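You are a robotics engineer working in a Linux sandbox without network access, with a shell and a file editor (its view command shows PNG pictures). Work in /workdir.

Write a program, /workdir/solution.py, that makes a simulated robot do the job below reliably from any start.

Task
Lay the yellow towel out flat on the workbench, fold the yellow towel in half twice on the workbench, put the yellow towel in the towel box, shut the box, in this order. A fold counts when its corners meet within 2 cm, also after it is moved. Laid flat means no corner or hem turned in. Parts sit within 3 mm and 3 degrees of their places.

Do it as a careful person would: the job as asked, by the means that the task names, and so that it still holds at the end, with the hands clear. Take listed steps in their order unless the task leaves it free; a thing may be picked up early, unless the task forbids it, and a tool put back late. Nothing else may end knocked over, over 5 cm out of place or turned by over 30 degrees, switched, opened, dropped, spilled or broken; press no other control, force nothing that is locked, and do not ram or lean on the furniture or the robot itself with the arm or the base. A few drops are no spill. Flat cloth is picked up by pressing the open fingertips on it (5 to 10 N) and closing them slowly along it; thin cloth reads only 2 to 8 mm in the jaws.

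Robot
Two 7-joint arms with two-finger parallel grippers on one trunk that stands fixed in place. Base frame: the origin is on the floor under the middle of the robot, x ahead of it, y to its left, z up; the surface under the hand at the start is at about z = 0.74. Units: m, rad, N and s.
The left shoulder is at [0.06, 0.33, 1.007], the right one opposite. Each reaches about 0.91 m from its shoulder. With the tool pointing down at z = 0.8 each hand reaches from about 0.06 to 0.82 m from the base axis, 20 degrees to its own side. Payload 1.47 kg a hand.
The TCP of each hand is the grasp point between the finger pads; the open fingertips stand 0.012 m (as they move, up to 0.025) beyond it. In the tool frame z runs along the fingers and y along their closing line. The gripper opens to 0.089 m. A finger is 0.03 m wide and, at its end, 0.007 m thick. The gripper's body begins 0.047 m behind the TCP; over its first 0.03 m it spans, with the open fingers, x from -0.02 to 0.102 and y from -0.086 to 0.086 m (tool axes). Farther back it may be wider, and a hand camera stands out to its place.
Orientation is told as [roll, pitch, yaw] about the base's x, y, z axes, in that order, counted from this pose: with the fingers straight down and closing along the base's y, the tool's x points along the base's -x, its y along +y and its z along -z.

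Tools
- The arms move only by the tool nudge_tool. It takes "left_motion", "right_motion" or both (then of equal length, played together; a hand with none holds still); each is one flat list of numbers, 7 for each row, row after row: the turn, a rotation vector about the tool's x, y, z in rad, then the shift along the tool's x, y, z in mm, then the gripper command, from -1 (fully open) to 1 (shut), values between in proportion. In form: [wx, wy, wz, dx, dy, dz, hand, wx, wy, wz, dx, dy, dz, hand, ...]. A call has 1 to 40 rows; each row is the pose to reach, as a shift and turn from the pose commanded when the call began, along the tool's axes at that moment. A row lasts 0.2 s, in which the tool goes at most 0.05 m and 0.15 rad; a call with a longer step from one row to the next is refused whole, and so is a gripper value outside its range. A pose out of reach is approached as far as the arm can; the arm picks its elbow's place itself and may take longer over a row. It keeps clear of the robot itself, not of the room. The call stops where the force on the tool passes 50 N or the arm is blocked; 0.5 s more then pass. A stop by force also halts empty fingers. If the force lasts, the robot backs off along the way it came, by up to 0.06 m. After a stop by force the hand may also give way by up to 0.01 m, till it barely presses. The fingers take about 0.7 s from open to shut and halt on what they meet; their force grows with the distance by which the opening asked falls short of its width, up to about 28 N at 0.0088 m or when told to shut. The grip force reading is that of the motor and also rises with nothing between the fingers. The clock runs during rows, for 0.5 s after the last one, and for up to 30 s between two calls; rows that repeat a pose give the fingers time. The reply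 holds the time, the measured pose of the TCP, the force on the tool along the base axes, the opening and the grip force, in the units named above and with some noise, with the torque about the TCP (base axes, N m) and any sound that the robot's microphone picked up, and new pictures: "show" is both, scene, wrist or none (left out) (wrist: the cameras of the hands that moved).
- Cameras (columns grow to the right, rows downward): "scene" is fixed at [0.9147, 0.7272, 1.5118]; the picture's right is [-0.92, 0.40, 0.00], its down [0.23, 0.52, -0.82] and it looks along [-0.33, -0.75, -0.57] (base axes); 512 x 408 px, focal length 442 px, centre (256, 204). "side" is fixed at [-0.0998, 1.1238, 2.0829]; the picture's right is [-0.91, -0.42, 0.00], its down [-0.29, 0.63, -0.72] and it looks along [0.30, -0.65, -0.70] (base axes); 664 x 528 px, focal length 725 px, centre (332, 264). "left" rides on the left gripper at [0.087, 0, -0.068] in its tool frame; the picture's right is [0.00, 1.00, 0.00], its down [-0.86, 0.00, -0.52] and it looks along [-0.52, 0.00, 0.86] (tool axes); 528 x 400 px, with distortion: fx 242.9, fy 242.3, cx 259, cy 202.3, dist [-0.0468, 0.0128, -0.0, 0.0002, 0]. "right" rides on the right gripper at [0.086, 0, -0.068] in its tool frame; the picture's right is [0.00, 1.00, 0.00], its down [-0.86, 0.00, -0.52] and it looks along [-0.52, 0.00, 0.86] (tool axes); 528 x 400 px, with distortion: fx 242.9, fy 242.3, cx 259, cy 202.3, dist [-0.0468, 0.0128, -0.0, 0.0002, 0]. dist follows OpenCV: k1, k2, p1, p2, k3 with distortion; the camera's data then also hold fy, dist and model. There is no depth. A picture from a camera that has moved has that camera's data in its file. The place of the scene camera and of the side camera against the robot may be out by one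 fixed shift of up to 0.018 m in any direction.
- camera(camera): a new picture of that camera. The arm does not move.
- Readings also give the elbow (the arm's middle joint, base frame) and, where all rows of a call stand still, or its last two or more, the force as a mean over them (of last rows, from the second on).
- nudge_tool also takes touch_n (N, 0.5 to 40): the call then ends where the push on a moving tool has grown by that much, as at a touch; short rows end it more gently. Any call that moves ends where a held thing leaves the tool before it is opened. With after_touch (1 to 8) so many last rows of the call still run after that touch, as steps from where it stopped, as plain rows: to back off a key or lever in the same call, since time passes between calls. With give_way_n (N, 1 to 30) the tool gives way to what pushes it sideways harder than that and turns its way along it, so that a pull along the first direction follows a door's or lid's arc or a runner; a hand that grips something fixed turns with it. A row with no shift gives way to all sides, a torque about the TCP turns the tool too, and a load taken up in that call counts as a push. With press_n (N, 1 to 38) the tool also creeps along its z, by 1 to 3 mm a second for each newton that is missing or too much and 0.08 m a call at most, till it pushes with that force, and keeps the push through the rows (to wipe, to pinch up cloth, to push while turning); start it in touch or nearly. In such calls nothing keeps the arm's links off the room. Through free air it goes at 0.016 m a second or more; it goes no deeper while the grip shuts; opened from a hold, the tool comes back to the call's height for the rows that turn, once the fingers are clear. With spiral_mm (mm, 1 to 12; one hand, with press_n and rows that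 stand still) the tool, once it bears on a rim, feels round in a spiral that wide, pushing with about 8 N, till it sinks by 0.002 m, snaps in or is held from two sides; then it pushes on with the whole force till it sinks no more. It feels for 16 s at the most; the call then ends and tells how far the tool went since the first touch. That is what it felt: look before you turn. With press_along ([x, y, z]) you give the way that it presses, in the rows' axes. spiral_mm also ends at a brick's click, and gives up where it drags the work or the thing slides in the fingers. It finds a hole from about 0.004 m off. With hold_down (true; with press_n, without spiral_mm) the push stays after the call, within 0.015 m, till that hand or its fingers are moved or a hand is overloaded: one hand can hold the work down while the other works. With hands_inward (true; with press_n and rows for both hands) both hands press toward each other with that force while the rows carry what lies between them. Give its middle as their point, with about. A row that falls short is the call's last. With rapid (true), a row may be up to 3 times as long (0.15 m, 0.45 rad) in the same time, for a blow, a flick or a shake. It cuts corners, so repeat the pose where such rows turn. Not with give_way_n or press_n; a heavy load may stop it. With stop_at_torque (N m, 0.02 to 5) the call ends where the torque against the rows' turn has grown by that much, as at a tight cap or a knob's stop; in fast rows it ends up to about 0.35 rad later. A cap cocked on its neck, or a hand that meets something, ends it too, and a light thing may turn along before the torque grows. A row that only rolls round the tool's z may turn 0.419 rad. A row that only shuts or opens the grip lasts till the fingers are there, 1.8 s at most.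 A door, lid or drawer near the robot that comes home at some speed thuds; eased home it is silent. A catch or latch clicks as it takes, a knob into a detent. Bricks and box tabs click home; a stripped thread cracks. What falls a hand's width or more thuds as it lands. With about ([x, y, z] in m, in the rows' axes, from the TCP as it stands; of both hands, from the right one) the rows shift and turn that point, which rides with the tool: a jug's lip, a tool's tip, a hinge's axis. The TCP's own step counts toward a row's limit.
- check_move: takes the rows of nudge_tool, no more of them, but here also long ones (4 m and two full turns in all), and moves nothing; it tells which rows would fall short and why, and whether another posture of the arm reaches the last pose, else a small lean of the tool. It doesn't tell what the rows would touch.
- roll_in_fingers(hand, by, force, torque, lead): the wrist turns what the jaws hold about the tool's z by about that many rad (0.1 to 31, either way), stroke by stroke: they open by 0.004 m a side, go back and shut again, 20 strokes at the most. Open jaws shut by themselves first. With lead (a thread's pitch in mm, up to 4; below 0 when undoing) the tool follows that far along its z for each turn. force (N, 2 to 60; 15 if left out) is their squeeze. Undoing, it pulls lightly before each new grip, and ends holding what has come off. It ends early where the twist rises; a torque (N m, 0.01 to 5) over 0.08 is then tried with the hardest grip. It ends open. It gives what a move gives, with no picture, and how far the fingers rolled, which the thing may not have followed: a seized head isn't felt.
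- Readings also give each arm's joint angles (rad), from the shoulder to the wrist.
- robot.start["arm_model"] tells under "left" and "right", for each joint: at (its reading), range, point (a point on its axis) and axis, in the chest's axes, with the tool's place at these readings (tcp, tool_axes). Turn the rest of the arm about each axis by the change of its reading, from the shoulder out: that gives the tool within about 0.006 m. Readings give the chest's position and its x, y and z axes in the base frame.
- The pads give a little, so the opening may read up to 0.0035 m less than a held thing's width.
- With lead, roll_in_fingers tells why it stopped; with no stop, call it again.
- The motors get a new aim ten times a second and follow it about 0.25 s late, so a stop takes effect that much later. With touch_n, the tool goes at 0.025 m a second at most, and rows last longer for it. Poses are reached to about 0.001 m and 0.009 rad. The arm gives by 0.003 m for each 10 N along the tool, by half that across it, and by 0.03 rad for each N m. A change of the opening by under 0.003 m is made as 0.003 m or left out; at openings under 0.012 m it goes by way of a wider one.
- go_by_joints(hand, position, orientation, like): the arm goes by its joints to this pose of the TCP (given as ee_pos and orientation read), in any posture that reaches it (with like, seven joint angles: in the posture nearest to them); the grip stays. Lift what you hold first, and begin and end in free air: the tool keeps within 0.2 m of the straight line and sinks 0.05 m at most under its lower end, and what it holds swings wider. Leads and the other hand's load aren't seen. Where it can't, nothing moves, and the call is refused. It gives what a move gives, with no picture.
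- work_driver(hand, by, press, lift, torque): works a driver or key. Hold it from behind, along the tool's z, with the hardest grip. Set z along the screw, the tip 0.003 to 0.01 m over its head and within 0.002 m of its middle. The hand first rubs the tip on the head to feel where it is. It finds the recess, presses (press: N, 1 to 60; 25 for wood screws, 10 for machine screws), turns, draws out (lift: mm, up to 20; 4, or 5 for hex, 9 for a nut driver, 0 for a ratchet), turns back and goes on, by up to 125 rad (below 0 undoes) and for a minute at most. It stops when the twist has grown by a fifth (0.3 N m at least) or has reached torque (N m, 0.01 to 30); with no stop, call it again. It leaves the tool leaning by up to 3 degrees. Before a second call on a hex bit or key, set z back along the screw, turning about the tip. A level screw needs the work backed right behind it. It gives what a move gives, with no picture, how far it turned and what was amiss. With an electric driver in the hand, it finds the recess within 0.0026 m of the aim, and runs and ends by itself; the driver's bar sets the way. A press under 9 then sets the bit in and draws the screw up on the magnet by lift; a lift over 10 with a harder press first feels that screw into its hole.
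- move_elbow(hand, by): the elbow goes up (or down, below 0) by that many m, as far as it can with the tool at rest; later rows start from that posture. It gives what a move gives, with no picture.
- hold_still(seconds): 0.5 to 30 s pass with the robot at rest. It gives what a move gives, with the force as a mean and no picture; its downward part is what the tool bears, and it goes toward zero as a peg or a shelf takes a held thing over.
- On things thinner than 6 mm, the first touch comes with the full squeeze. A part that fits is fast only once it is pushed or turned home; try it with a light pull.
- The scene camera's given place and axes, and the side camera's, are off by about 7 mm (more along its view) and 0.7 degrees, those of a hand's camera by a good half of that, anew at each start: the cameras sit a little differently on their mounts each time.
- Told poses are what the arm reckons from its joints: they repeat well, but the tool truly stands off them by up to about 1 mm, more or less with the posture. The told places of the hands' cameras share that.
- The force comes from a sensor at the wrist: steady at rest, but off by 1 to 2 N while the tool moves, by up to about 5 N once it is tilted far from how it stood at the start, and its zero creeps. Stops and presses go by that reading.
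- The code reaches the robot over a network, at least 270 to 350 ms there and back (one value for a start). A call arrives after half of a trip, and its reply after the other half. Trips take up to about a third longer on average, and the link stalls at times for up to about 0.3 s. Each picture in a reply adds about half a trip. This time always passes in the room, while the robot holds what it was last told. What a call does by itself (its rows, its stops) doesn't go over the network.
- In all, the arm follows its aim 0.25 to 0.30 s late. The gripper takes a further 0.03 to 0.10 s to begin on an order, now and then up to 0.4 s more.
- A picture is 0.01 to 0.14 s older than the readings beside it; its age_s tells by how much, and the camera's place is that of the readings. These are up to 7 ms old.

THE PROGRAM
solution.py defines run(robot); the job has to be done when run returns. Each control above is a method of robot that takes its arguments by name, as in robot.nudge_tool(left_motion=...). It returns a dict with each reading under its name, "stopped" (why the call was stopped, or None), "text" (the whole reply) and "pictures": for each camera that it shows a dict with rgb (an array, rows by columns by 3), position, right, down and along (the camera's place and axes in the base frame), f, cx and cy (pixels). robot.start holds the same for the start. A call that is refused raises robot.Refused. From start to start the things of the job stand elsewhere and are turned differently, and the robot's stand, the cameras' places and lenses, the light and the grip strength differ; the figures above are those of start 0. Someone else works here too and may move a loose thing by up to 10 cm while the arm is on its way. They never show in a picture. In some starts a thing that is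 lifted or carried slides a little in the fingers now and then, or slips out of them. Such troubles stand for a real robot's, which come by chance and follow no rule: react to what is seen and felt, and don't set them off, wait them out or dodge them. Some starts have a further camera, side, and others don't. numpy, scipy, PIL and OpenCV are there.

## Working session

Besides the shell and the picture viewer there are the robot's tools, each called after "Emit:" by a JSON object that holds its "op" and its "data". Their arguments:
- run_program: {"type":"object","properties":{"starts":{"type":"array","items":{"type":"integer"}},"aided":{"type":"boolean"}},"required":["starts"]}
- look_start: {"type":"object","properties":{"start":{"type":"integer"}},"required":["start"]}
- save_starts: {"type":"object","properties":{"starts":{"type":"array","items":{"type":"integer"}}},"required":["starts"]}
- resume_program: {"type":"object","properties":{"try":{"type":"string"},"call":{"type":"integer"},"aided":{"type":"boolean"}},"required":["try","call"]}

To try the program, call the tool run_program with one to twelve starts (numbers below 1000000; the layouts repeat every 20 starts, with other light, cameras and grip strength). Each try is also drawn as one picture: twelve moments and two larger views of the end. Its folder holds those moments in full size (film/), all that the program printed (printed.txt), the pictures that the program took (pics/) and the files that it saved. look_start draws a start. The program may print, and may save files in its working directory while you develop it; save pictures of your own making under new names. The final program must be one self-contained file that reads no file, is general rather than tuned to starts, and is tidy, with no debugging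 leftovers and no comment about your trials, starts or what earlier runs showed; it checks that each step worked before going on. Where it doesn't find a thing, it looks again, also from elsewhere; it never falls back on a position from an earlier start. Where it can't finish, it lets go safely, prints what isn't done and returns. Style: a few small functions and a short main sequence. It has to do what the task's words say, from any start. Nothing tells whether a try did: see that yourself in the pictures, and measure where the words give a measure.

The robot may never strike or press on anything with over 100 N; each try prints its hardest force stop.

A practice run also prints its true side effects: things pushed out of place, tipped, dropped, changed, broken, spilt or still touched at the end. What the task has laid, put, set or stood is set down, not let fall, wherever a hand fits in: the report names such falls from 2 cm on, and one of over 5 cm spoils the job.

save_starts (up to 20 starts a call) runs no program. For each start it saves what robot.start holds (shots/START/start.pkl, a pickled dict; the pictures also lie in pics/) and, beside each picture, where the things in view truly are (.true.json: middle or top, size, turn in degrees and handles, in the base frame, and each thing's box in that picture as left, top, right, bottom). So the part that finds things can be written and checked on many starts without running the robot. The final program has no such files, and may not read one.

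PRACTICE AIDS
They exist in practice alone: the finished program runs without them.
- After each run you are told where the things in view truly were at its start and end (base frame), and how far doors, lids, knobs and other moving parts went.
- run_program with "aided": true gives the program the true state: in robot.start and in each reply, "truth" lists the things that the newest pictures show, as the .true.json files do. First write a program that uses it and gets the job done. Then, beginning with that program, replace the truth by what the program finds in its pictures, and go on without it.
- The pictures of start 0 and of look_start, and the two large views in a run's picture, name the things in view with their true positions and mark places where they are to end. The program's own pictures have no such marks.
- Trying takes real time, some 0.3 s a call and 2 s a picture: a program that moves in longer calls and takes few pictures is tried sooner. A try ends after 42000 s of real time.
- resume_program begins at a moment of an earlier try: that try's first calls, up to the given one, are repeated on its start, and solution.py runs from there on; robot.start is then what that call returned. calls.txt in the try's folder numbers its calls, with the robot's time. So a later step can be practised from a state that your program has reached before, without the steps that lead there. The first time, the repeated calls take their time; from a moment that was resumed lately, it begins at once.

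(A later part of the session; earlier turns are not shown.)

```bash
cd /workdir && wc -l src/* && cat src/a_rig.py
```

```text
  233 src/a_rig.py
  234 src/b_see.py
  140 src/c_find.py
  162 src/d_flat.py
  188 src/e_fold.py
  102 src/f_lid.py
   48 src/g_main.py
 1107 total
"""Spreads a crumpled towel, folds it twice, lays it in its box and puts the lid on."""
from collections import namedtuple
from contextlib import suppress
from itertools import combinations

import cv2
import numpy as np
from scipy.ndimage import gaussian_filter1d, minimum_filter1d
from scipy.optimize import least_squares
from scipy.spatial.transform import Rotation

# ---------------------------------------------------------------- the robot

HANDS = ("left", "right")
SIDE = {"left": 1.0, "right": -1.0}
SHOULDER = {h: np.array([0.06, 0.33 * SIDE[h], 1.007]) for h in HANDS}
FINGERS_DOWN = np.diag([-1.0, 1.0, -1.0])
UP = np.array([0.0, 0.0, 1.0])
WIDE = 0.089          # full opening of the jaws
FINGER = 0.007        # thickness of a fingertip
BENCH = 0.74
EASY_POSTURE = [0.0, 0.0, 0.0, 1.8, 0.0, 1.4, 0.0]
CLEAR = 0.88          # an empty hand passes over everything at this height


class Trouble(Exception):
    """A step did not go as planned."""


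class OutOfReach(Trouble):
    """An arm could not follow its way."""


def vec(*values):
    return np.array(values, float)


def unit(v):
    return v / np.linalg.norm(v)


def heading(v):
    return np.arctan2(v[1], v[0])


def along(angle):
    return vec(np.cos(angle), np.sin(angle))


def wrapped(angle, period=2 * np.pi):
    return (angle + period / 2) % period - period / 2


def tip_length(gap):
    """How far the fingertips stand beyond the TCP at this opening."""
    return 0.012 + 0.055 * (np.sqrt(1 - ((gap / 2 - 0.009) / 0.055) ** 2) - 0.764)


def pose(xy, z, yaw, gap, lean=(0.0, 0.0)):
    """A hand pose; lean is the level direction the fingers point in, times the angle."""
    return vec(xy[0], xy[1], z, yaw, lean[0], lean[1], gap)


def changed(old, xy=None, z=None, yaw=None, gap=None, lean=None, rise=0.0):
    return pose(old[:2] if xy is None else xy, (old[2] if z is None else z) + rise,
                old[3] if yaw is None else yaw, old[6] if gap is None else gap,
                old[4:6] if lean is None else lean)


def axes_of(p):
    turn = Rotation.from_rotvec([p[5], -p[4], 0]) * Rotation.from_rotvec([0, 0, p[3]])
    return turn.as_matrix() @ FINGERS_DOWN


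def overreach(hand, p):
    """By how much the wrist would be too far from the shoulder."""
    z = axes_of(p)[:, 2]
    d = SHOULDER[hand] - p[:3] + 0.247 * z
    return np.hypot(d @ z, np.linalg.norm(d - (d @ z) * z) - 0.076) - 0.632


def within_reach(hand, p):
    """The pose, leaning away from the shoulder as far as its reach needs."""
    p, out = p.copy(), unit(p[:2] - SHOULDER[hand][:2])
    for _ in range(120):
        if overreach(hand, p) <= 0:
            break
        p[4:6] += 0.01 * out
    return p


def closing_yaw(direction):
    """A yaw with which the jaws close along a direction."""
    return heading(direction) - np.pi / 2


def half_turns(hand, *stations):
    """The half turns to add to the yaws of (xy, yaw) stations to keep the wrist in mid-range."""
    turns = [yaw - heading(xy[:2] - SHOULDER[hand][:2]) for xy, yaw in stations]
    return np.pi * np.round(SIDE[hand] - (max(turns) + min(turns)) / (2 * np.pi))


def other(hand):
    return HANDS[hand == "left"]


class Rig:
    """Moves the hands through way points given in the base frame."""

    def __init__(self, robot):
        self.robot, self.reply = robot, robot.start
        self.aim, self.sent, self.mount = {}, {}, {h: np.zeros(6) for h in HANDS}
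        self.aside = {"left": 0.62, "right": -0.43}
        for hand in HANDS:
            self.take_reading(hand, 0.0 if self.reply[hand + "_gripper_force"] > 2 else self.gap(hand))

    def call(self, control, **arguments):
        try:
            self.reply = getattr(self.robot, control)(**arguments)
        except self.robot.Refused as refusal:
            raise Trouble(str(refusal))

    def gap(self, hand):
        return self.reply[hand + "_grip_width"]

    def force(self, hand):
        return np.array(self.reply[hand + "_ft_force"])

    def measured(self, hand):
        turn = Rotation.from_euler("xyz", self.reply[hand + "_orientation"])
        return np.array(self.reply[hand + "_ee_pos"]), turn.as_matrix() @ FINGERS_DOWN

    def take_reading(self, hand, gap):
        position, axes = self.sent[hand] = self.measured(hand)
        level = axes[:2, 2]
        lean = level * np.arctan2(np.linalg.norm(level), -axes[2, 2]) / max(np.linalg.norm(level), 1e-9)
        x = Rotation.from_rotvec([-lean[1], lean[0], 0]).apply(axes[:, 0])
        near = self.aim[hand][3] if hand in self.aim else 2.2 * SIDE[hand]
        self.aim[hand] = pose(position, position[2], near + wrapped(heading(-x) - near), gap, lean)

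    def rows(self, hand, poses):
        origin, axes = self.sent[hand]
        flat = []
        for p in poses:
            flat += [*Rotation.from_matrix(axes.T @ axes_of(p)).as_rotvec(),
                     *(1000 * axes.T @ (p[:3] - origin)), np.clip(1 - 2 * p[6] / WIDE, -1, 1)]
        return [float(v) for v in flat]

    def play(self, paths, **options):
        """Runs one row for each pose; tells whether a touch that was asked for ended it."""
        for start in range(0, len(next(iter(paths.values()))), 40):
            part = {h: path[start:start + 40] for h, path in paths.items()}
            real = {h: [within_reach(h, p) for p in path] for h, path in part.items()}
            self.call("nudge_tool", **{h + "_motion": self.rows(h, real[h]) for h in part}, **options)
            stopped, short = self.reply["stopped"], "out of reach" in self.reply["text"]
            for hand in part:
                end, reached = real[hand][-1], self.measured(hand)[0]
                in_the_air = end[2] > BENCH + 0.04
                self.aim[hand], self.sent[hand] = part[hand][-1], (reached if in_the_air else end[:3], axes_of(end))
                if stopped or short or "press_n" in options or np.linalg.norm(reached - end[:3]) > (0.0055 if in_the_air else 0.014):
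                    self.take_reading(hand, end[6])
            if stopped and "as was asked" in stopped:
                return True
            if stopped and "left the tool" in stopped and all(path[0][6] > 0.03 for path in part.values()):
                return self.move({h: path[-1:] for h, path in paths.items()}, 0.08, **options)
            if stopped or short:
                raise Trouble(stopped) if stopped else OutOfReach("a pose is out of reach")
        return False

    def move(self, ways, speed=0.22, rest=0, **options):
        """Takes each hand through its list of poses; the hands pass their way points together."""
        paths = {h: [self.aim[h]] for h in ways}
        for k in range(max(map(len, ways.values()))):
            legs = {h: (paths[h][-1], way[min(k, len(way) - 1)]) for h, way in ways.items()}
            steps = max(self.steps(h, a, b, speed) for h, (a, b) in legs.items())
            if any(np.abs(b - a).max() > 1e-5 for a, b in legs.values()):
                for hand, (a, b) in legs.items():
                    paths[hand] += list(np.linspace(a, b, steps + 1)[1:])
        return self.play({h: path[1:] + path[-1:] * rest for h, path in paths.items()}, **options)

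    @staticmethod
    def steps(hand, a, b, speed):
        steps = max(1, int(np.ceil(np.linalg.norm((b - a)[:3]) / (0.2 * speed))), int(np.ceil(abs(b[3] - a[3]) / 0.13)))
        while True:
            turns = Rotation.from_matrix([axes_of(within_reach(hand, p)) for p in np.linspace(a, b, steps + 1)])
            if (turns[:-1].inv() * turns[1:]).magnitude().max() < 0.135:
                return steps
            steps += 1 + steps // 8

    def parked(self, hand):
        return pose((0.38, self.aside[hand]), 1.02, SIDE[hand] * np.pi, WIDE)

    def travel(self, goals):
        """Takes empty hands over the things on the bench to their goals; a hand without one parks."""
        goals = {h: goals.get(h, self.parked(h)) for h in HANDS}
        goals = {h: p for h, p in goals.items() if np.abs(p - self.aim[h]).max() > 1e-4}
        if not goals:
            return
        high = lambda p, z=CLEAR: changed(p, z=max(p[2], z))
        try:
            for hand in filter(self.is_twisted, goals):
                self.move({hand: [high(self.aim[hand], CLEAR + 0.07)]}, rest=1)
                self.swing(hand, self.aim[hand])
            self.move({h: [high(self.aim[h]), high(p), p] for h, p in goals.items()})
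        except OutOfReach:
            for hand in sorted(goals, key=lambda h: -SIDE[h] * (goals[h][1] - self.aim[h][1])):
                self.swing(hand, high(goals[hand], CLEAR + 0.07))
            self.move({h: [p] for h, p in goals.items()})

    def is_twisted(self, hand):
        """Whether the upper arm has drifted toward the end of a joint."""
        return np.abs(self.reply[hand + "_joint angles"][:3]).max() > 1.5

    def swing(self, hand, goal):
        """Goes to a pose by the joints, in a posture far from their ends."""
        real = within_reach(hand, goal)
        angles = Rotation.from_matrix(axes_of(real) @ FINGERS_DOWN).as_euler("xyz")
        self.call("go_by_joints", hand=hand, position=real[:3].tolist(), orientation=angles.tolist(), like=EASY_POSTURE)
        self.aim[hand] = goal
        self.take_reading(hand, goal[6])

    def set_gap(self, hands, gap):
        self.play({h: [changed(self.aim[h], gap=gap)] for h in hands})

    def touch_down(self, hand, lowest, force=4):
        """Lowers the hand gently; tells whether it met something."""
        return self.move({hand: [changed(self.aim[hand], z=lowest)]}, speed=0.025, touch_n=force)

    def holds(self, hand):
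        return self.aim[hand][6] == 0 and self.gap(hand) > 0.0015

    def look(self, hand):
        return View(self.robot.camera(camera=hand)["pictures"][hand], self.mount[hand])
```

```bash
cd /workdir && cat src/d_flat.py src/g_main.py
```

```text
# ---------------------------------------------------------------- laying the towel flat

def pinch(rig, spots, gap, highest=BENCH + 0.02):
    """Sets open fingertips on the cloth at each hand's (xy, yaw) and closes them along it."""
    rig.travel({h: pose(xy, highest + tip_length(gap), yaw, gap) for h, (xy, yaw) in spots.items()})
    for hand in spots:
        rig.touch_down(hand, BENCH + tip_length(gap) - 0.006)

    def closing(p):
        wiggle = 0.001 * along(p[3])
        return [changed(p, xy=p[:2] + wiggle * (k % 2), gap=gap * share, rise=tip_length(gap * share) - tip_length(gap) - 0.0025)
                for k, share in enumerate((1, 1, 0.85, 0.7, 0.55, 0.4, 0))]

    rig.play({h: closing(rig.aim[h]) for h in spots})
    if not all(map(rig.holds, spots)):
        raise Trouble("the fingers found no cloth")


def carry(rig, ways, speed=0.22, **options):
    """Moves hands that hold the cloth, and checks that they still do."""
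    touched = rig.move(ways, speed, **options)
    if not all(map(rig.holds, ways)):
        raise Trouble("the cloth slipped from the fingers")
    return touched


def trail(rig, site, hand, xy, yaw, gap, highest):
    """Hangs the towel from one point and draws it down onto the bench; returns where it let go."""
    start, end = site.origin + np.array({"left": ((0.36, 0.14), (0.03, 0.06)), "right": ((0.31, 0.17), (0.03, -0.14))}[hand])
    yaw += half_turns(hand, (xy, yaw), (start, yaw), (end, yaw))
    pinch(rig, {hand: (xy, yaw)}, gap, highest)
    level = changed(rig.aim[hand], lean=(0, 0))
    carry(rig, {hand: [changed(level, z=0.98), changed(level, xy=start, z=1.24)]}, rest=2)
    carry(rig, {hand: [changed(level, xy=start, z=0.79 + np.linalg.norm(end - start)), changed(level, xy=end, z=0.785)]})
    rig.set_gap([hand], 0.05)
    return end


def both_at(x, middle, spacing, z, yaws):
    return {h: pose((x, middle + SIDE[h] * spacing / 2), z, yaws[h], 0) for h in HANDS}


def in_turn(stations):
    return {h: [station[h] for station in stations] for h in HANDS}


def spread(rig, site, left, right):
    """Lifts two corners, pulls the cloth taut between them and draws it down onto the bench."""
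    spots, yaws = {}, {}
    for hand, corner, partner in (("left", left, right), ("right", right, left)):
        xy, yaw = corner_grip(site, hand, corner)
        inward = heading(partner.tip - corner.tip)
        across = inward + wrapped(yaw - inward, np.pi)
        turn = wrapped(-SIDE[hand] * 0.75 * np.pi - across)
        yaw += half_turns(hand, (xy, yaw), (vec(site.near, site.middle + SIDE[hand] * 0.17), yaw + turn))
        spots[hand], yaws[hand] = (xy, yaw), yaw + turn
    pinch(rig, spots, 0.048)
    spacing = min(np.linalg.norm(spots["left"][0] - spots["right"][0]) - 0.025, 0.38)
    up = {h: changed(rig.aim[h], lean=(0, 0), rise=0.06) for h in HANDS}
    carry(rig, in_turn([up, both_at(site.near + 0.22, site.middle, spacing, 1.06, yaws)]))
    carry(rig, in_turn([both_at(site.near + 0.22, site.middle, 0.40, 1.06, yaws)]), 0.025, touch_n=2)
    spacing = min(rig.aim["left"][1] - rig.aim["right"][1] - 0.008, 0.38)
    way = ((0.38, 1.06), (0.28, 0.98), (0.13, 0.80), (0.03, 0.775))
    stations = [both_at(site.near + x, site.middle, spacing, z, yaws) for x, z in way]
    carry(rig, in_turn(stations[:1]), 0.15)
    carry(rig, in_turn(stations[1:]))
    rig.set_gap(HANDS, 0.05)


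def square_corners(patch):
    """The outermost points of a rectangle that lies about square to the robot: near left, near right, far right, far left."""
    ring = ring_of(patch.outline)
    return np.array([ring[np.argmax(ring @ way)] for way in ((-1, 1), (-1, -1), (1, -1), (1, 1))])


def is_flat(patch):
    quad = square_corners(patch)
    sides = np.linalg.norm(quad - np.roll(quad, -1, 0), axis=1) / np.tile(TOWEL, 2)
    crisp = [c.tip for c in corners_of(patch.outline) if c.blunt < 0.009 and abs(c.opening - np.pi / 2) < 0.38]
    beside_wood = patch.view.shows("wood", patch.middle + 1.06 * (ring_of(patch.outline) - patch.middle), BENCH + LAYER).sum() > 10
    return (patch.area > 0.95 * TOWEL.prod() and sides.min() > 0.93 and sides.max() < 1.05 and not beside_wood
            and all(any(np.linalg.norm(q - tip) < 0.012 for tip in crisp) for q in quad))


def corner_grip(site, hand, corner):
    """Where and with what yaw a hand can pinch a corner, if it can."""
    xy = corner.tip + 0.02 * corner.inward
    if np.linalg.norm(xy - SHOULDER[hand][:2]) < 0.755 and xy[0] > 0.26:
        for turn in (0, 0.4, -0.4, 0.8, -0.8, 1.2, -1.2):
            closing = along(heading(corner.inward) + turn)
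            if site.room_for(xy, closing, 0.048):
                return xy, closing_yaw(closing)


def best_pair(site, patch):
    """The two tips that are most like the ends of a long hem, or else of a diagonal."""
    pairs = []
    for left, right in combinations(sorted(corners_of(patch.outline), key=lambda c: -c.tip[1]), 2):
        length = np.linalg.norm(left.tip - right.tip)
        if length > 0.32 and left.tip[1] - right.tip[1] > 0.2 and corner_grip(site, "left", left) and corner_grip(site, "right", right):
            pairs.append((left.flaw + right.flaw + 2.5 * (length > 1.08 * TOWEL[0]), left, right))
    return min(pairs, key=lambda pair: pair[0])[1:] if pairs else None


def thickest_point(patch):
    ring = ring_of(patch.outline, 0.005).astype(np.float32)
    grid = patch.middle + 0.01 * np.mgrid[-15:16, -15:16].reshape(2, -1).T
    return max(grid, key=lambda xy: cv2.pointPolygonTest(ring, tuple(map(float, xy)), True))


def lay_flat(rig, site):
    """Opens the towel step by step, till it lies flat."""
    tangled, areas, released = True, [], site.origin
    patch = find_towel(rig, site.towel)
    for _ in range(20):
        if is_flat(patch):
            return patch
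        tips = [c for c in corners_of(patch.outline) if corner_grip(site, "right", c)]
        pair = best_pair(site, patch)
        try:
            if tangled or not (tips or pair):
                xy = thickest_point(patch)
                released, areas = trail(rig, site, nearer_hand(xy), xy, np.pi / 2, 0.06, BENCH + 0.08), []
            elif pair:
                spread(rig, site, *pair)
            else:
                tip = max(tips, key=lambda c: np.linalg.norm(c.tip - released) - 0.015 * c.flaw)
                released = trail(rig, site, "right", *corner_grip(site, "right", tip), 0.048, BENCH + 0.03)
        except Trouble as trouble:
            recover(rig, site, trouble)
        site.towel = site.origin + (0.17, 0)
        patch = find_towel(rig, site.towel, "right")
        if not site.is_free(patch.view):
            site.box = find_box(rig, site.box)
            site.survey(rig)
            make_room(rig, site)
            patch = find_towel(rig, patch.middle)
        areas.append(patch.area / TOWEL.prod())
        tangled = len(areas) > 4 and max(areas[-3:]) < min(0.8, max(areas[:-3]) + 0.05)
    raise Trouble("the towel does not come to lie flat")


def recover(rig, site, trouble):
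    """Sets down on the free strip whatever is still held, and opens the hands."""
    print("Trying again:", trouble)
    for hand in HANDS:
        if holds_lid(rig, hand):
            now = rig.aim[hand]
            set_lid_down(rig, hand, changed(now, xy=(now[0], max(now[1], site.middle + 0.05)), rise=0.015, lean=(0, 0)))
    holding = [h for h in HANDS if rig.holds(h) and rig.aim[h][2] > 0.80]
    if len(holding) == 1:
        idle = other(holding[0])
        rig.move({idle: [changed(rig.aim[idle], gap=0.05, rise=0.05), rig.parked(idle)]})
    if holding:
        down = {h: changed(rig.aim[h], xy=site.origin + (0.06, SIDE[h] * 0.14), lean=(0, 0)) for h in holding}
        over = {h: changed(p, xy=p[:2] + (0.2, 0), z=max(p[2], 0.95)) for h, p in down.items()}
        rig.move({h: [over[h], changed(down[h], z=0.79)] for h in holding})
    shut = [h for h in HANDS if rig.aim[h][6] < 0.03]
    if shut:
        rig.set_gap(shut, 0.045)


# ---------------------------------------------------------------- the job

def pack_towel(rig, site):
    make_room(rig, site)
    flat = smooth_corners(rig, lay_flat(rig, site))
    middle = fold_across(rig, fold_lengthwise(rig, flat))
    packet = draw_near(rig, check_folded(rig, middle, TOWEL / 2, 4))
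    if not corners_meet(rig, packet, heading(packet_scooping(packet)[1]), 0):
        raise Trouble("the corners of the second fold do not meet")
    site.box = find_box(rig, site.box)
    stow(rig, site.box, check_folded(rig, packet.middle, TOWEL / 2, 4))


def do_job(rig, site):
    """Packs the towel and shuts the box; after a step that failed it tidies up and begins again where needed."""
    lid_tries, trouble = 0, None
    for _ in range(14):
        try:
            if trouble:
                recover(rig, site, trouble)
            if lid_tries:
                free_box(rig, site)
            if lid_tries % 4 == 0:
                lid_tries = 0
                pack_towel(rig, site)
            if not is_stowed(rig, site):
                lid_tries = 0
                raise Trouble("the towel does not lie neatly in the box")
            lid_tries += 1
            return shut_box(rig, site)
        except Trouble as new:
            trouble = new
    with suppress(Trouble):
        recover(rig, site, trouble)
    raise Trouble("the box is not shut" if lid_tries else "the towel does not lie folded in the box")


def run(robot):
    rig = Rig(robot)
    try:
        do_job(rig, Site(rig))
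        print("The towel lies folded in the shut box.")
    except Trouble as trouble:
        print("Not done:", trouble)
    with suppress(Trouble):
        rig.travel({})
```

```bash
cd /workdir && cat src/e_fold.py
```

```text
# ---------------------------------------------------------------- folding

PRESSED = 0.0025      # thickness of a layer under a finger that pins it
SINK = 0.005          # a finger aimed this far into the cloth pins it with about 10 N
DEPTH = {1: 0.038, 2: 0.050, 4: 0.063}    # how far from the edge so many layers are pinned to be scooped up
FROM_HEM = 0.035      # how far beside their corners stacked layers are taken
INSET = {"left": 0.005, "right": 0.011}   # inner layers stick out after the second fold, so they are laid inward


def finger_at(xy, height, yaw, gap, side, tilt=0.0):
    """The pose that puts the tip of the finger on one side at a height over the bench, leaning to that side."""
    p = pose((0, 0), 0, yaw, gap, side * tilt)
    p[:3] = vec(*xy, BENCH + height) - vec(*(side * np.cos(tilt)), np.sin(tilt)) * gap / 2 - axes_of(p)[:, 2] * tip_length(gap)
    return p


def yaw_near(yaw, closing):
    return yaw + wrapped(closing_yaw(closing) - yaw, np.pi)


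def scooping(edge, inward, yaw, layers):
    """The poses in which the inner finger pins the layers while the outer one gathers them from the bench."""
    depth, height = DEPTH[layers], layers * PRESSED
    return [finger_at(edge + depth * inward, height - SINK, yaw_near(yaw, inward), gap, inward, np.arcsin((height - 0.0018) / (gap + FINGER)))
            for gap in np.linspace(depth + 0.008, 0.011 + 0.0037 * layers, 8)]


def scoop(rig, ways):
    """Takes hold of an edge; returns the poses of the hands, set upright."""
    rig.travel({h: changed(way[0], rise=0.024) for h, way in ways.items()})
    rig.move({h: way[:1] for h, way in ways.items()}, speed=0.03, rest=1)
    rig.play({h: way[1:] + [changed(way[-1], gap=0)] for h, way in ways.items()})
    if not all(map(rig.holds, ways)):
        raise Trouble("the fingers found no cloth")
    return {h: changed(rig.aim[h], lean=(0, 0)) for h in ways}


def stroking(edge, outward, yaw, length, height):
    """The poses in which shut fingers stroke a turned-up edge outward and pat it down."""
    course = ((-1, length + 0.005), (-1, 0.022), (-0.6, 0.018), (-0.25, 0.008), (-0.2, 0), (-0.2, 0.03))
    return [finger_at(edge + (share * length - 0.011) * outward, height + rise, yaw, 0.004, -outward) for share, rise in course]


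def lay_down(rig, edges, way, depth, height, loose=0.0):
    """Holds the cloth down with the trailing finger, lets its gathered edge unroll to each hand's place and smooths it."""
    yaws, wide = {h: rig.aim[h][3] for h in edges}, min(depth + 0.01, 0.066)

    def at(hand, back, rise, gap):
        return finger_at(edges[hand] - (depth + back) * way, height + loose + rise, yaws[hand], gap, -way)

    carry(rig, {h: [at(h, 0.002, 0, 0)] for h in edges}, 0.04)
    rig.play({h: [at(h, 0.006, -0.15 * height, gap) for gap in np.linspace(rig.gap(h) + 0.004, wide, 6)] for h in edges})
    rig.move({h: [at(h, 0.008, depth + 0.003, wide)] for h in edges}, speed=0.08)
    rig.move({h: stroking(edges[h] - 0.005 * way, way, yaws[h], depth + 0.005, height) for h in edges}, speed=0.07)


def turn_over(rig, jobs, way, layers):
    """Scoops up an edge and takes it in a low arc onto the opposite one; a hand's job is (point, its place, yaw)."""
    depth, height, apex = DEPTH[layers], 2 * layers * LAYER, 0.04 + 0.015 * layers
    starts = scoop(rig, {h: scooping(point, way, yaw, layers) for h, (point, _, yaw) in jobs.items()})
    stops = {h: finger_at(jobs[h][1] - (depth + 0.002) * way, height + 0.012, starts[h][3], 0, -way) for h in jobs}
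    arc = ((0.06, 0.03), (0.3, apex), (0.75, 0.8 * apex), (0.97, 0.015), (1, 0))
    carry(rig, {h: [changed(starts[h] + share * (stops[h] - starts[h]), rise=rise) for share, rise in arc] for h in jobs}, 0.15)
    lay_down(rig, {h: jobs[h][1] for h in jobs}, way, depth, height)


def check_folded(rig, near, size, layers):
    """The folded towel, if it has the size it should have."""
    patch = find_towel(rig, near, "right", layers)
    if (patch.size > size + 0.03).any() or (patch.size < size - 0.02).any() or patch.area < 0.8 * patch.size.prod():
        raise Trouble("the layers of the fold do not meet")
    return patch


def smooth_corners(rig, patch):
    """Strokes down the two corners by which the towel was laid."""
    quad = rectangle_of(patch)
    ways = {}
    for hand, corner, beside, beyond in (("left", *quad[[0, 1, 3]]), ("right", *quad[[1, 0, 2]])):
        outward = unit(unit(corner - beside) + unit(corner - beyond))
        ways[hand] = stroking(corner - 0.006 * outward, outward, yaw_near(SIDE[hand] * 0.75 * np.pi, outward), 0.045, LAYER)
    rig.travel({h: way[0] for h, way in ways.items()})
    rig.move(ways, speed=0.07)
    patch = find_towel(rig, patch.middle, "right")
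    if not is_flat(patch):
        raise Trouble("the towel no longer lies flat")
    return patch


def fold_lengthwise(rig, patch):
    """Both hands turn the near hem over onto the far one; returns the folded strip."""
    near_left, near_right, far_right, far_left = rectangle_of(patch)
    across = unit(near_left + far_left - near_right - far_right)
    ahead = vec(across[1], -across[0])
    jobs = {h: (near - 0.021 * SIDE[h] * across, far - (0.021 * SIDE[h] + INSET[h] * SIDE[h]) * across - 0.001 * ahead, SIDE[h] * np.pi / 2)
            for h, near, far in (("left", near_left, far_left), ("right", near_right, far_right))}
    turn_over(rig, jobs, ahead, 1)
    strip = check_folded(rig, patch.middle + ahead * TOWEL[1] / 4, TOWEL * (1, 0.5), 2)
    quad = rectangle_of(strip)
    if np.linalg.norm(quad[[0, 1]] - quad[[3, 2]], axis=1).max() > TOWEL[1] / 2 + 0.008:
        raise Trouble("the hems of the first fold do not meet")
    return strip


def fold_across(rig, patch):
    """The right hand turns the right end of the strip over onto its left end; returns where the packet lies."""
    right, left = rectangle_of(patch)[2:]
    across = unit(left - right)
    beside = FROM_HEM * vec(-across[1], across[0])
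    turn_over(rig, {"right": (right + beside, left + beside, -np.pi)}, across, 2)
    return patch.middle + across * TOWEL[0] / 4


def thickness_at(rig, xy, outward, floor):
    """Feels how high the cloth lies under the inner edge of the shut fingers."""
    def at(height):
        return finger_at(xy + FINGER * outward, floor + height, yaw_near(-1.25 * np.pi, outward), 0.003, -outward, -0.2)

    rig.travel({"right": at(0.03)})
    rig.touch_down("right", at(0.002)[2], 3)
    rig.play({"right": [rig.aim["right"]] * 5}, press_n=6)
    thickness = rig.measured("right")[0][2] - at(0)[2]
    rig.move({"right": [at(0.065)]}, 0.1)
    return thickness


def corners_meet(rig, patch, opening, floor):
    """Whether all four layers of a packet, whose open end has this heading, reach close to both edges of its corner."""
    frame = np.array([along(opening), along(opening - np.pi / 2)])
    rough = max(patch.outline, key=lambda xy: xy @ frame.sum(0))
    yaw = yaw_near(-1.25 * np.pi, frame[0])
    rig.travel({"right": pose(rough + 0.09 * along(yaw), 0.94, yaw, WIDE)})
    seen = rig.look("right").patches("towel", BENCH + floor + 2 * LAYER)
    points = (np.vstack([ring_of(p.outline) for p in seen or [patch]]) - rough) @ frame.T
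    corner = points[(abs(points) < 0.04).all(1)].max(0, initial=-0.04)
    spots = rough + (corner - [(0.02, 0.03), (0.03, 0.017)]) @ frame
    return all(4.6 * PRESSED < thickness_at(rig, xy, outward, floor) < 0.025 for xy, outward in zip(spots, frame))


# ---------------------------------------------------------------- into the box

STOW_HEM = 0.025
FLOOR = 0.005         # height of the box's floor over the bench


def packet_scooping(patch):
    """The poses that scoop up the open end of the packet, and the direction in which that end points."""
    right, left = rectangle_of(patch)[2:]
    across = unit(left - right)
    out, aside = ((ring_of(patch.outline) - left) @ np.array([across, (-across[1], across[0])]).T).T
    edge = left + STOW_HEM * vec(-across[1], across[0]) + out[abs(aside - STOW_HEM) < 0.018].max(initial=-0.01) * across
    return scooping(edge, -across, -np.pi, 4), across


def draw_near(rig, patch):
    """Presses on the packet and slides it toward the right arm, if that cannot scoop it up where it lies."""
    if max(overreach("right", p) for p in packet_scooping(patch)[0]) <= 0:
        return patch
    start, shift = patch.middle - (0, 0.015), vec(0, -0.1)
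    rig.travel({"right": pose(start, BENCH + 0.045 + tip_length(0.07), -np.pi, 0.07)})
    rig.touch_down("right", BENCH + 0.008 + tip_length(0.07), 3)
    rig.move({"right": [changed(rig.aim["right"], xy=start + shift)]}, speed=0.06, rest=1)
    return check_folded(rig, patch.middle + shift, TOWEL / 2, 4)


def stow(rig, box, patch):
    """Carries the packet by its open end and draws it over the rim into the box, corners first, so that all else trails."""
    way, across = packet_scooping(patch)
    held = scoop(rig, {"right": way})["right"]
    carry(rig, {"right": [changed(held, xy=held[:2] - shift * across, z=z) for shift, z in ((0.02, 0.82), (0.1, 0.92), (0.1, 0.98))]}, 0.15)
    ahead, right = along(box[2]), along(box[2] - np.pi / 2)
    pin = box[:2] + 0.04 * ahead + (0.068 - STOW_HEM) * right
    course = [finger_at(pin - back * (ahead + 0.7 * right), FLOOR + height, box[2] - 1.5 * np.pi, 0, -ahead)
              for back, height in ((0.187, 0.22), (0.177, 0.17), (0.137, 0.11), (0.087, 0.075), (0.024, 0.045), (0, 0.031))]
    carry(rig, {"right": course[:1]}, 0.18, rest=2)
    carry(rig, {"right": course[1:]}, 0.1)
    lay_down(rig, {"right": pin + (DEPTH[4] + 0.002) * ahead}, ahead, DEPTH[4], FLOOR + 4 * LAYER, loose=0.008)


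def is_stowed(rig, site):
    """Whether the packet lies within the box's walls, with its corners still together."""
    box = site.box = find_box(rig, site.box)
    view = look_at(rig, "right", box[:2], 1.0, grip_yaw("right", box))
    return any(beyond_hull(view.on_plane(patch.slopes, RIM), footprint(box)).max() < -0.002
               and abs(patch.size - TOWEL / 2).max() < 0.04 and corners_meet(rig, patch, box[2], FLOOR)
               for patch in view.patches("towel", BENCH + 0.025)[:1])
```

```bash
cd /workdir && cat src/b_see.py src/c_find.py
```

```text
# ---------------------------------------------------------------- pictures

BOX = vec(0.25, 0.19)         # outer size of the box and of its lid
RIM = BENCH + 0.055
PLATE, PLUG = 0.004, 0.007    # thickness of the lid's plate and of the plug under it
LID_TOP = BENCH + PLUG + PLATE
KNOB = 0.03
TOWEL = vec(0.40, 0.277)
LAYER = 0.004
BLUR = 0.7                    # pixels by which an outline lies inside the true edge


class View:
    """A picture with its camera's geometry and the colours of the things in it."""

    def __init__(self, picture, mount=np.zeros(6)):
        self.told = np.array(picture["position"]), np.column_stack([picture[k] for k in ("right", "down", "along")])
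        self.lens = np.array([[picture["f"], 0, picture["cx"]], [0, picture.get("fy", picture["f"]), picture["cy"]], [0, 0, 1.0]])
        self.dist = np.array(picture.get("dist", np.zeros(5)), float)
        self.remount(mount)
        rgb = cv2.GaussianBlur(np.asarray(picture["rgb"], np.float32), (0, 0), 0.7) + 1
        top, low = rgb.max(2), rgb.min(2)
        grey = (top - low < 0.25 * top) & (top > np.percentile(top, 35)) & (top < 250)
        rgb /= np.median(rgb[grey], 0) if grey.sum() > 500 else np.median(rgb)
        red, green, blue = cv2.resize(rgb, None, fx=2, fy=2, interpolation=cv2.INTER_LINEAR).transpose(2, 0, 1)
        warmth, near = red - blue, np.ones((11, 11))
        tinted = cv2.dilate(((warmth > 0.24 * red) & (warmth > 0.06)).astype(np.uint8), near) > 0
        warm = tinted & (warmth > np.minimum(0.33 * red, 0.5 * cv2.dilate(warmth, near)))
        reddish = red - green > 0.40 * warmth
        self.richness = warmth / red
        self.masks = {"towel": warm & ~reddish, "wood": warm & reddish,
                      "tray": (warmth < -0.25 * blue) & (blue > 0.3),
                      "pale": (np.abs(warmth) < 0.2 * red) & (red > 0.5),
                      "dark": (np.maximum(red, blue) < 0.33) & ~warm}

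    def remount(self, mount):
        """Corrects the told place of the camera by a small turn and shift in its own axes."""
        position, axes = self.told
        self.position, self.axes = position + axes @ mount[3:], axes @ Rotation.from_rotvec(mount[:3]).as_matrix()

    def slopes(self, pixels):
        return cv2.undistortPoints(np.reshape(pixels, (-1, 1, 2)).astype(float), self.lens, self.dist)[:, 0]

    def on_plane(self, slopes, z):
        rays = np.column_stack([slopes, np.ones(len(slopes))]) @ self.axes.T
        return (self.position + rays * ((z - self.position[2]) / np.minimum(rays[:, 2:], -0.05)))[:, :2]

    def slopes_to(self, points):
        local = (points - self.position) @ self.axes
        return local[:, :2] / np.maximum(local[:, 2:], 0.01)

    def shows(self, colour, xy, z):
        """For each point at height z, whether the picture has this colour there."""
        slopes = self.slopes_to(np.column_stack([xy, np.full(len(xy), z)])).clip(-1.6, 1.6)
        pixels = cv2.projectPoints(np.column_stack([slopes, np.ones(len(xy))]), np.zeros(3), np.zeros(3), self.lens, self.dist)[0]
        mask = np.pad(self.masks[colour], 1)
        column, row = np.clip(2 * pixels[:, 0] + 2, 0, vec(*mask.shape[::-1]) - 1).astype(int).T
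        return mask[row, column]

    def patches(self, colour, z):
        """The patches of a colour that may lie on the bench, the largest first."""
        opened = lambda name, size: cv2.morphologyEx(self.masks[name].astype(np.uint8), cv2.MORPH_OPEN, np.ones((size, size)))
        hidden = cv2.dilate(opened("dark", 13), np.ones((11, 11)))
        hidden[:3], hidden[-3:], hidden[:, :3], hidden[:, -3:] = 1, 1, 1, 1
        found = []
        for contour in cv2.findContours(opened(colour, 3), cv2.RETR_EXTERNAL, cv2.CHAIN_APPROX_NONE)[0]:
            pixels = contour[:, 0]
            if len(pixels) < 80:
                continue
            inside = cv2.drawContours(np.zeros_like(hidden), [contour], 0, 1, -1) > 0
            if colour != "towel" or np.percentile(self.richness[inside], 75) > 0.52:
                found.append(Patch(self, self.slopes(pixels / 2 - 0.25), hidden[pixels[:, 1], pixels[:, 0]] == 0, z))
        return sorted((p for p in found if 0.2 < p.middle[0] < 1.05 and abs(p.middle[1]) < 0.9), key=lambda p: -p.area)

    def knobs(self, z):
        """Where round, pale spots of the knob's size lie amid wood."""
        contours, family = cv2.findContours(self.masks["wood"].astype(np.uint8), cv2.RETR_CCOMP, cv2.CHAIN_APPROX_NONE)
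        holes = [self.on_plane(self.slopes(c / 2 - 0.25), z) for k, c in enumerate(contours) if family[0, k, 3] >= 0 and len(c) > 40]
        circles = [(*cv2.minEnclosingCircle(h.astype(np.float32)), cv2.contourArea(h.astype(np.float32))) for h in holes]
        return [vec(*xy) for xy, radius, area in circles
                if 0.7 < 2 * radius / KNOB < 1.7 and area > 1.8 * radius ** 2 and self.shows("pale", np.array([xy]), z)[0]]


class Patch:
    """The outline of a patch of colour; where it is not clear, something hides its true edge."""

    def __init__(self, view, slopes, clear, z):
        self.view, self.slopes, self.clear = view, slopes, clear
        self.bounds = slopes[clear & (beyond_hull(slopes, slopes) > -0.008)][::3]
        self.outline = view.on_plane(slopes, z)
        self.area = cv2.contourArea(self.outline.astype(np.float32))
        middle, size, angle = cv2.minAreaRect(self.outline.astype(np.float32))
        self.middle, self.size = vec(*middle), np.sort(size)[::-1]
        self.yaw = np.radians(angle) + (size[0] < size[1]) * np.pi / 2
        self.whole = clear.mean() > 0.98


def block_corners(place, size, heights):
    """The corners of an upright block at place = (x, y, yaw)."""
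    length, width = along(place[2]) * size[0] / 2, along(place[2] + np.pi / 2) * size[1] / 2
    return np.array([[*(place[:2] + a * length + b * width), z] for z in heights for a, b in ((1, 1), (-1, 1), (-1, -1), (1, -1))])


def footprint(place, size=BOX):
    return block_corners(place, size, [0])[:, :2].astype(np.float32)


def box_in(view):
    """The wooden patch that is as large as the box and has no knob."""
    knobs = view.knobs(RIM)
    for patch in view.patches("wood", RIM):
        if 0.5 < patch.area / BOX.prod() < 1.6 and patch.size[0] < 0.34 and all(np.linalg.norm(k - patch.middle) > 0.08 for k in knobs):
            return patch


Lid = namedtuple("Lid", "middle yaw whole")


def lid_in(view):
    """Of the rectangles around a knob, the one whose border best parts wood from the rest."""
    def wood_on(place, margin):
        corners = footprint(place, BOX + 2 * margin)
        return view.shows("wood", np.vstack(np.linspace(corners, np.roll(corners, 1, 0), 30)), LID_TOP).mean()

    places = [vec(*knob, yaw) for knob in view.knobs(LID_TOP + 0.017) for yaw in np.arange(-np.pi / 2, np.pi / 2, 0.02)]
    contrasts = [np.mean([wood_on(place, -margin) - wood_on(place, margin) for margin in (0.003, 0.006, 0.012)]) for place in places]
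    if max(contrasts, default=0) > 0.35:
        place = places[np.argmax(contrasts)]
        return Lid(place[:2], place[2], True)


def beyond_hull(points, others):
    """How far each point lies outside the convex hull of others."""
    hull = others[cv2.convexHull(1000 * others.astype(np.float32), returnPoints=False)[:, 0]]
    edges = np.roll(hull, -1, 0) - hull
    normals = edges[:, ::-1] * (1, -1) / np.linalg.norm(edges, axis=1, keepdims=True)
    return (points @ normals.T - (hull * normals).sum(1)).max(1)


def outline_gaps(patch, corners):
    """How many pixels each point of the outline lies outside the picture of a block."""
    return beyond_hull(patch.bounds, patch.view.slopes_to(corners)) * patch.view.lens[0, 0]


def softened(gaps, scale):
    return np.sign(gaps) * scale * np.sqrt(np.log1p((gaps / scale) ** 2))


def fit_block(patch, place, heights, slack=0.001):
    """Fits a block as large as the box: (x, y, yaw, rise, two slopes), and the share of the outline that agrees."""
    def gaps(q):
        corners = block_corners(q[:3], BOX, vec(*heights) + q[3])
        corners[:, 2] += (corners[:, :2] - q[:2]) @ q[4:]
        return outline_gaps(patch, corners) + BLUR

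    q = vec(*place[:3], 0, 0, 0)
    for scale in (20, 4, 0.7):
        q = least_squares(lambda q: np.append(softened(gaps(q), scale), q[3:] / slack), q, x_scale=0.004).x
    return q, np.mean(np.abs(gaps(q)) < 2)


def fit_mount(patches, place):
    """The correction of a camera's told place with which its views of the box agree, and the box's place."""
    def errors(q, scale):
        for patch in patches:
            patch.view.remount(q[:6])
        corners = block_corners(q[6:9], BOX, (BENCH, RIM))
        gaps = np.concatenate([outline_gaps(patch, corners) + q[9] for patch in patches])
        return np.concatenate([softened(gaps, scale), q[:3] / 0.0017, q[3:6] / 0.001])

    q = vec(*np.zeros(6), *place, BLUR)
    for scale in (4, 0.7):
        fit = least_squares(errors, q, args=(scale,), x_scale=[0.004] * 9 + [1])
        q = fit.x
    return q[:6], q[6:9], np.mean(np.abs(fit.fun) < 1)


Corner = namedtuple("Corner", "tip inward opening blunt flaw")


def ring_of(outline, step=0.002):
    """The outline as evenly spaced points, counter-clockwise."""
    points = gaussian_filter1d(outline, 1.5, axis=0, mode="wrap")
    if cv2.contourArea(points.astype(np.float32), oriented=True) < 0:
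        points = points[::-1]
    points = np.vstack([points, points[:1]])
    way = np.append(0, np.linalg.norm(np.diff(points, axis=0), axis=1).cumsum())
    return np.column_stack([np.interp(np.arange(0, way[-1], step), way, points[:, k]) for k in (0, 1)])


def line_through(points):
    """A point on the best line, its direction from the first point to the last, and the points' scatter."""
    middle = points.mean(0)
    _, spread, axes = np.linalg.svd(points - middle)
    return middle, axes[0] * np.sign(axes[0] @ (points[-1] - points[0])), spread[1] / np.sqrt(len(points))


def meeting_of(a, u, b, v):
    return a + u * np.linalg.lstsq(np.column_stack([u, -v]), b - a, rcond=None)[0][0]


def corners_of(outline):
    """The tips of an outline; the flaw tells how unlike a crisp, square cloth corner each one is."""
    ring = ring_of(outline)
    angle = (heading((np.roll(ring, 13, 0) - ring).T) - heading((np.roll(ring, -13, 0) - ring).T)) % (2 * np.pi)
    corners = []
    for i in np.flatnonzero((angle == minimum_filter1d(angle, 17, mode="wrap")) & (angle < 2.45)):
        (a, u, rough_u), (b, v, rough_v) = (line_through(ring.take(i + way * np.arange(4, 24), 0, mode="wrap")) for way in (1, -1))
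        opening = (heading(v) - heading(u)) % (2 * np.pi)
        inward = unit(ring.take(i + np.arange(-20, 21), 0, mode="wrap").mean(0) - ring[i])
        near = ring.take(i + np.arange(-6, 7), 0, mode="wrap")
        tip = near[np.argmin(near @ inward)]
        blunt = np.linalg.norm(meeting_of(a, u, b, v) - tip)
        flaw = min(blunt / 0.007, 2) + min((rough_u + rough_v) / 0.002, 1.5) + abs(opening - np.pi / 2) / (0.3 if opening > np.pi / 2 else 0.8)
        corners.append(Corner(tip - 0.002 * inward, inward, opening, blunt, flaw))
    return corners


def rectangle_of(patch):
    """Where the hems of a rectangle that lies across the bench meet: near left, near right, far right, far left."""
    left = along(wrapped(patch.yaw - np.pi / 2, np.pi) + np.pi / 2)
    frame = np.array([(left[1], -left[0]), left])
    ring = (ring_of(patch.outline) - patch.middle) @ frame.T
    corners = []
    for signs in ((-1, 1), (-1, -1), (1, -1), (1, 1)):
        inset = patch.size[::-1] / 2 - ring * signs
        hems = [ring[(inset[:, k] < np.minimum(0.035, inset[:, 1 - k] - 0.012)) & (abs(inset[:, 1 - k] - 0.065) < 0.04)] for k in (0, 1)]
        if min(map(len, hems)) < 15:
            raise Trouble("the towel is not a rectangle")
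        (a, u, _), (b, v, _) = map(line_through, hems)
        corners.append(meeting_of(a, u, b, v))
    return patch.middle + np.array(corners) @ frame


# ---------------------------------------------------------------- finding things

VANTAGES = [(0.50, -0.48), (0.50, -0.15), (0.50, 0.20), (0.62, 0.42), (0.66, -0.42), (0.66, -0.08)]


def nearer_hand(xy):
    return "left" if xy[1] > 0.0 else "right"


def look_at(rig, hand, xy, height=1.05, yaw=None):
    """A view from above in which the open fingers do not hide the place."""
    yaw = SIDE[hand] * np.pi if yaw is None else yaw
    rig.travel({hand: pose(xy - 0.05 * along(yaw), height, yaw, WIDE)})
    return rig.look(hand)


def search(rig, name, pick, near, hand=None):
    """The whole outline of a thing: looks at a likely place first and then all over the bench."""
    for place in [near, *sorted(VANTAGES, key=lambda v: np.linalg.norm(v - near))]:
        for height in (1.05, 1.08, 1.14):
            patch = pick(look_at(rig, hand or nearer_hand(place), vec(*place), height))
            if patch is None:
                break
            if patch.whole or height > 1.1:
                return patch
            place = np.clip(patch.middle + (0, 0.03), (0.33, -0.62), (0.70, 0.45))
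        hand = None
    raise Trouble(f"the {name} is nowhere to be seen")


def grip_yaw(hand, place):
    """The yaw with which the jaws close along the long side of the lid or the box."""
    middle = 0.75 * np.pi * SIDE[hand]
    return middle + wrapped(place[2] - np.pi / 2 - middle, np.pi)


def find_lid(rig, hand, place):
    """The lid's place (x, y, yaw), seen from right above it."""
    for _ in range(4):
        lid = lid_in(look_at(rig, hand, place[:2], LID_TOP + 0.26, grip_yaw(hand, place))) or search(rig, "lid", lid_in, place[:2])
        moved, place = np.linalg.norm(lid.middle - place[:2]), vec(*lid.middle, lid.yaw)
        if moved < 0.03:
            return place
    raise Trouble("the lid is not clearly seen")


def find_box(rig, place):
    """The box's place (x, y, yaw), seen from right above it."""
    for _ in range(4):
        patch = box_in(look_at(rig, "right", place[:2], RIM + 0.26, grip_yaw("right", place))) or search(rig, "box", box_in, place[:2])
        seen, share = fit_block(patch, vec(*patch.middle, patch.yaw), (BENCH, RIM))
        moved, place = np.linalg.norm(seen[:2] - place[:2]), vec(*seen[:2], wrapped(seen[2], np.pi))
        if share > 0.85 and moved < 0.03 and patch.clear.mean() > 0.8:
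            return place
    raise Trouble("the box is not clearly seen")


def find_towel(rig, near, hand=None, layers=1):
    def largest(view):
        return next((p for p in view.patches("towel", BENCH + layers * LAYER) if p.area > 0.004), None)

    return search(rig, "towel", largest, near, hand)


def calibrate(rig):
    """Finds the box, and from three sides of it how the right hand's camera truly sits."""
    box = vec(*VANTAGES[0], 0)
    for _ in range(3):
        box = find_box(rig, box)
        stands = ((-0.5, (0.03, 0.02), 1.08), (-1.0, (0.02, -0.06), 1.0), (-1.5, (-0.04, 0.02), 1.08))
        patches = [box_in(look_at(rig, "right", box[:2] + shift, z, turn * np.pi)) for turn, shift, z in stands]
        if all(patches):
            mount, box, share = fit_mount(patches, box)
            if share > 0.85:
                rig.mount["right"] = mount
                return box
    raise Trouble("the views of the box do not agree")


def overlap(a, b):
    return min(len(a), len(b)) > 2 and cv2.intersectConvexConvex(a, b)[0] > 0


class Site:
    """Where the things stand, and the free strip of the bench between them."""

    def __init__(self, rig):
        self.box, self.lid = calibrate(rig), vec(0.42, 0.20, np.pi / 2)
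        self.tray, self.near = np.zeros((0, 2), np.float32), 0.30
        rig.aside["right"] = min(self.box[1], rig.aside["right"])
        self.find_edge(look_at(rig, "right", self.box[:2] + (0, 0.3)))
        self.survey(rig)
        self.towel = self.tray.mean(0) if len(self.tray) else self.origin + (0.17, 0)

    def survey(self, rig):
        self.lid = find_lid(rig, "left", self.lid)
        self.tray = self.tray_in(look_at(rig, "left", self.lid[:2] + (0.22, 0)))

    @staticmethod
    def tray_in(view):
        parts = [p.outline for p in view.patches("tray", BENCH + 0.02)]
        return cv2.convexHull(np.vstack(parts).astype(np.float32))[:, 0] if parts else np.zeros((0, 2), np.float32)

    @property
    def right(self):
        return footprint(self.box)[:, 1].max()

    @property
    def left(self):
        tray = self.tray[self.tray[:, 0] < self.near + 0.33]
        return min(footprint(self.lid)[:, 1].min(), tray[:, 1].min(initial=1))

    @property
    def middle(self):
        """The y of the middle of the spread towel, with more room beside the tall box."""
        return self.right + TOWEL[0] / 2 + np.clip(self.left - self.right - TOWEL[0] - 0.03, 0.05, 0.085)

    @property
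    def origin(self):
        """The middle of the spread towel's near hem."""
        return vec(self.near, self.middle)

    def find_edge(self, view):
        """Sets how near to the robot the towel may lie on the bench."""
        xs = np.arange(0.44, 0.25, -0.005)
        ys = np.linspace(self.right + 0.08, self.right + 0.3, 9)
        bench = [np.mean(view.shows("pale", np.column_stack([np.full(9, x), ys]), BENCH)) > 0.5 for x in xs]
        self.near = max(0.30, xs[np.argmin(bench + [False]) - 1] + 0.03)

    def is_free(self, view):
        """Whether a view shows nothing but the towel on the strip."""
        grid = self.origin + 0.01 * np.mgrid[0:28, -21:23].reshape(2, -1).T
        return sum(view.shows(colour, grid, BENCH + LAYER).sum() for colour in ("wood", "tray")) < 25

    def room_for(self, xy, closing, gap):
        """Whether fingers that stand on the bench there miss the box and the tray."""
        fingers = lambda beyond: footprint(vec(*xy, heading(closing)), (gap + 2 * beyond, 0.036))
        return not (overlap(fingers(0.025), footprint(self.box)) or overlap(fingers(0.012), self.tray))
```

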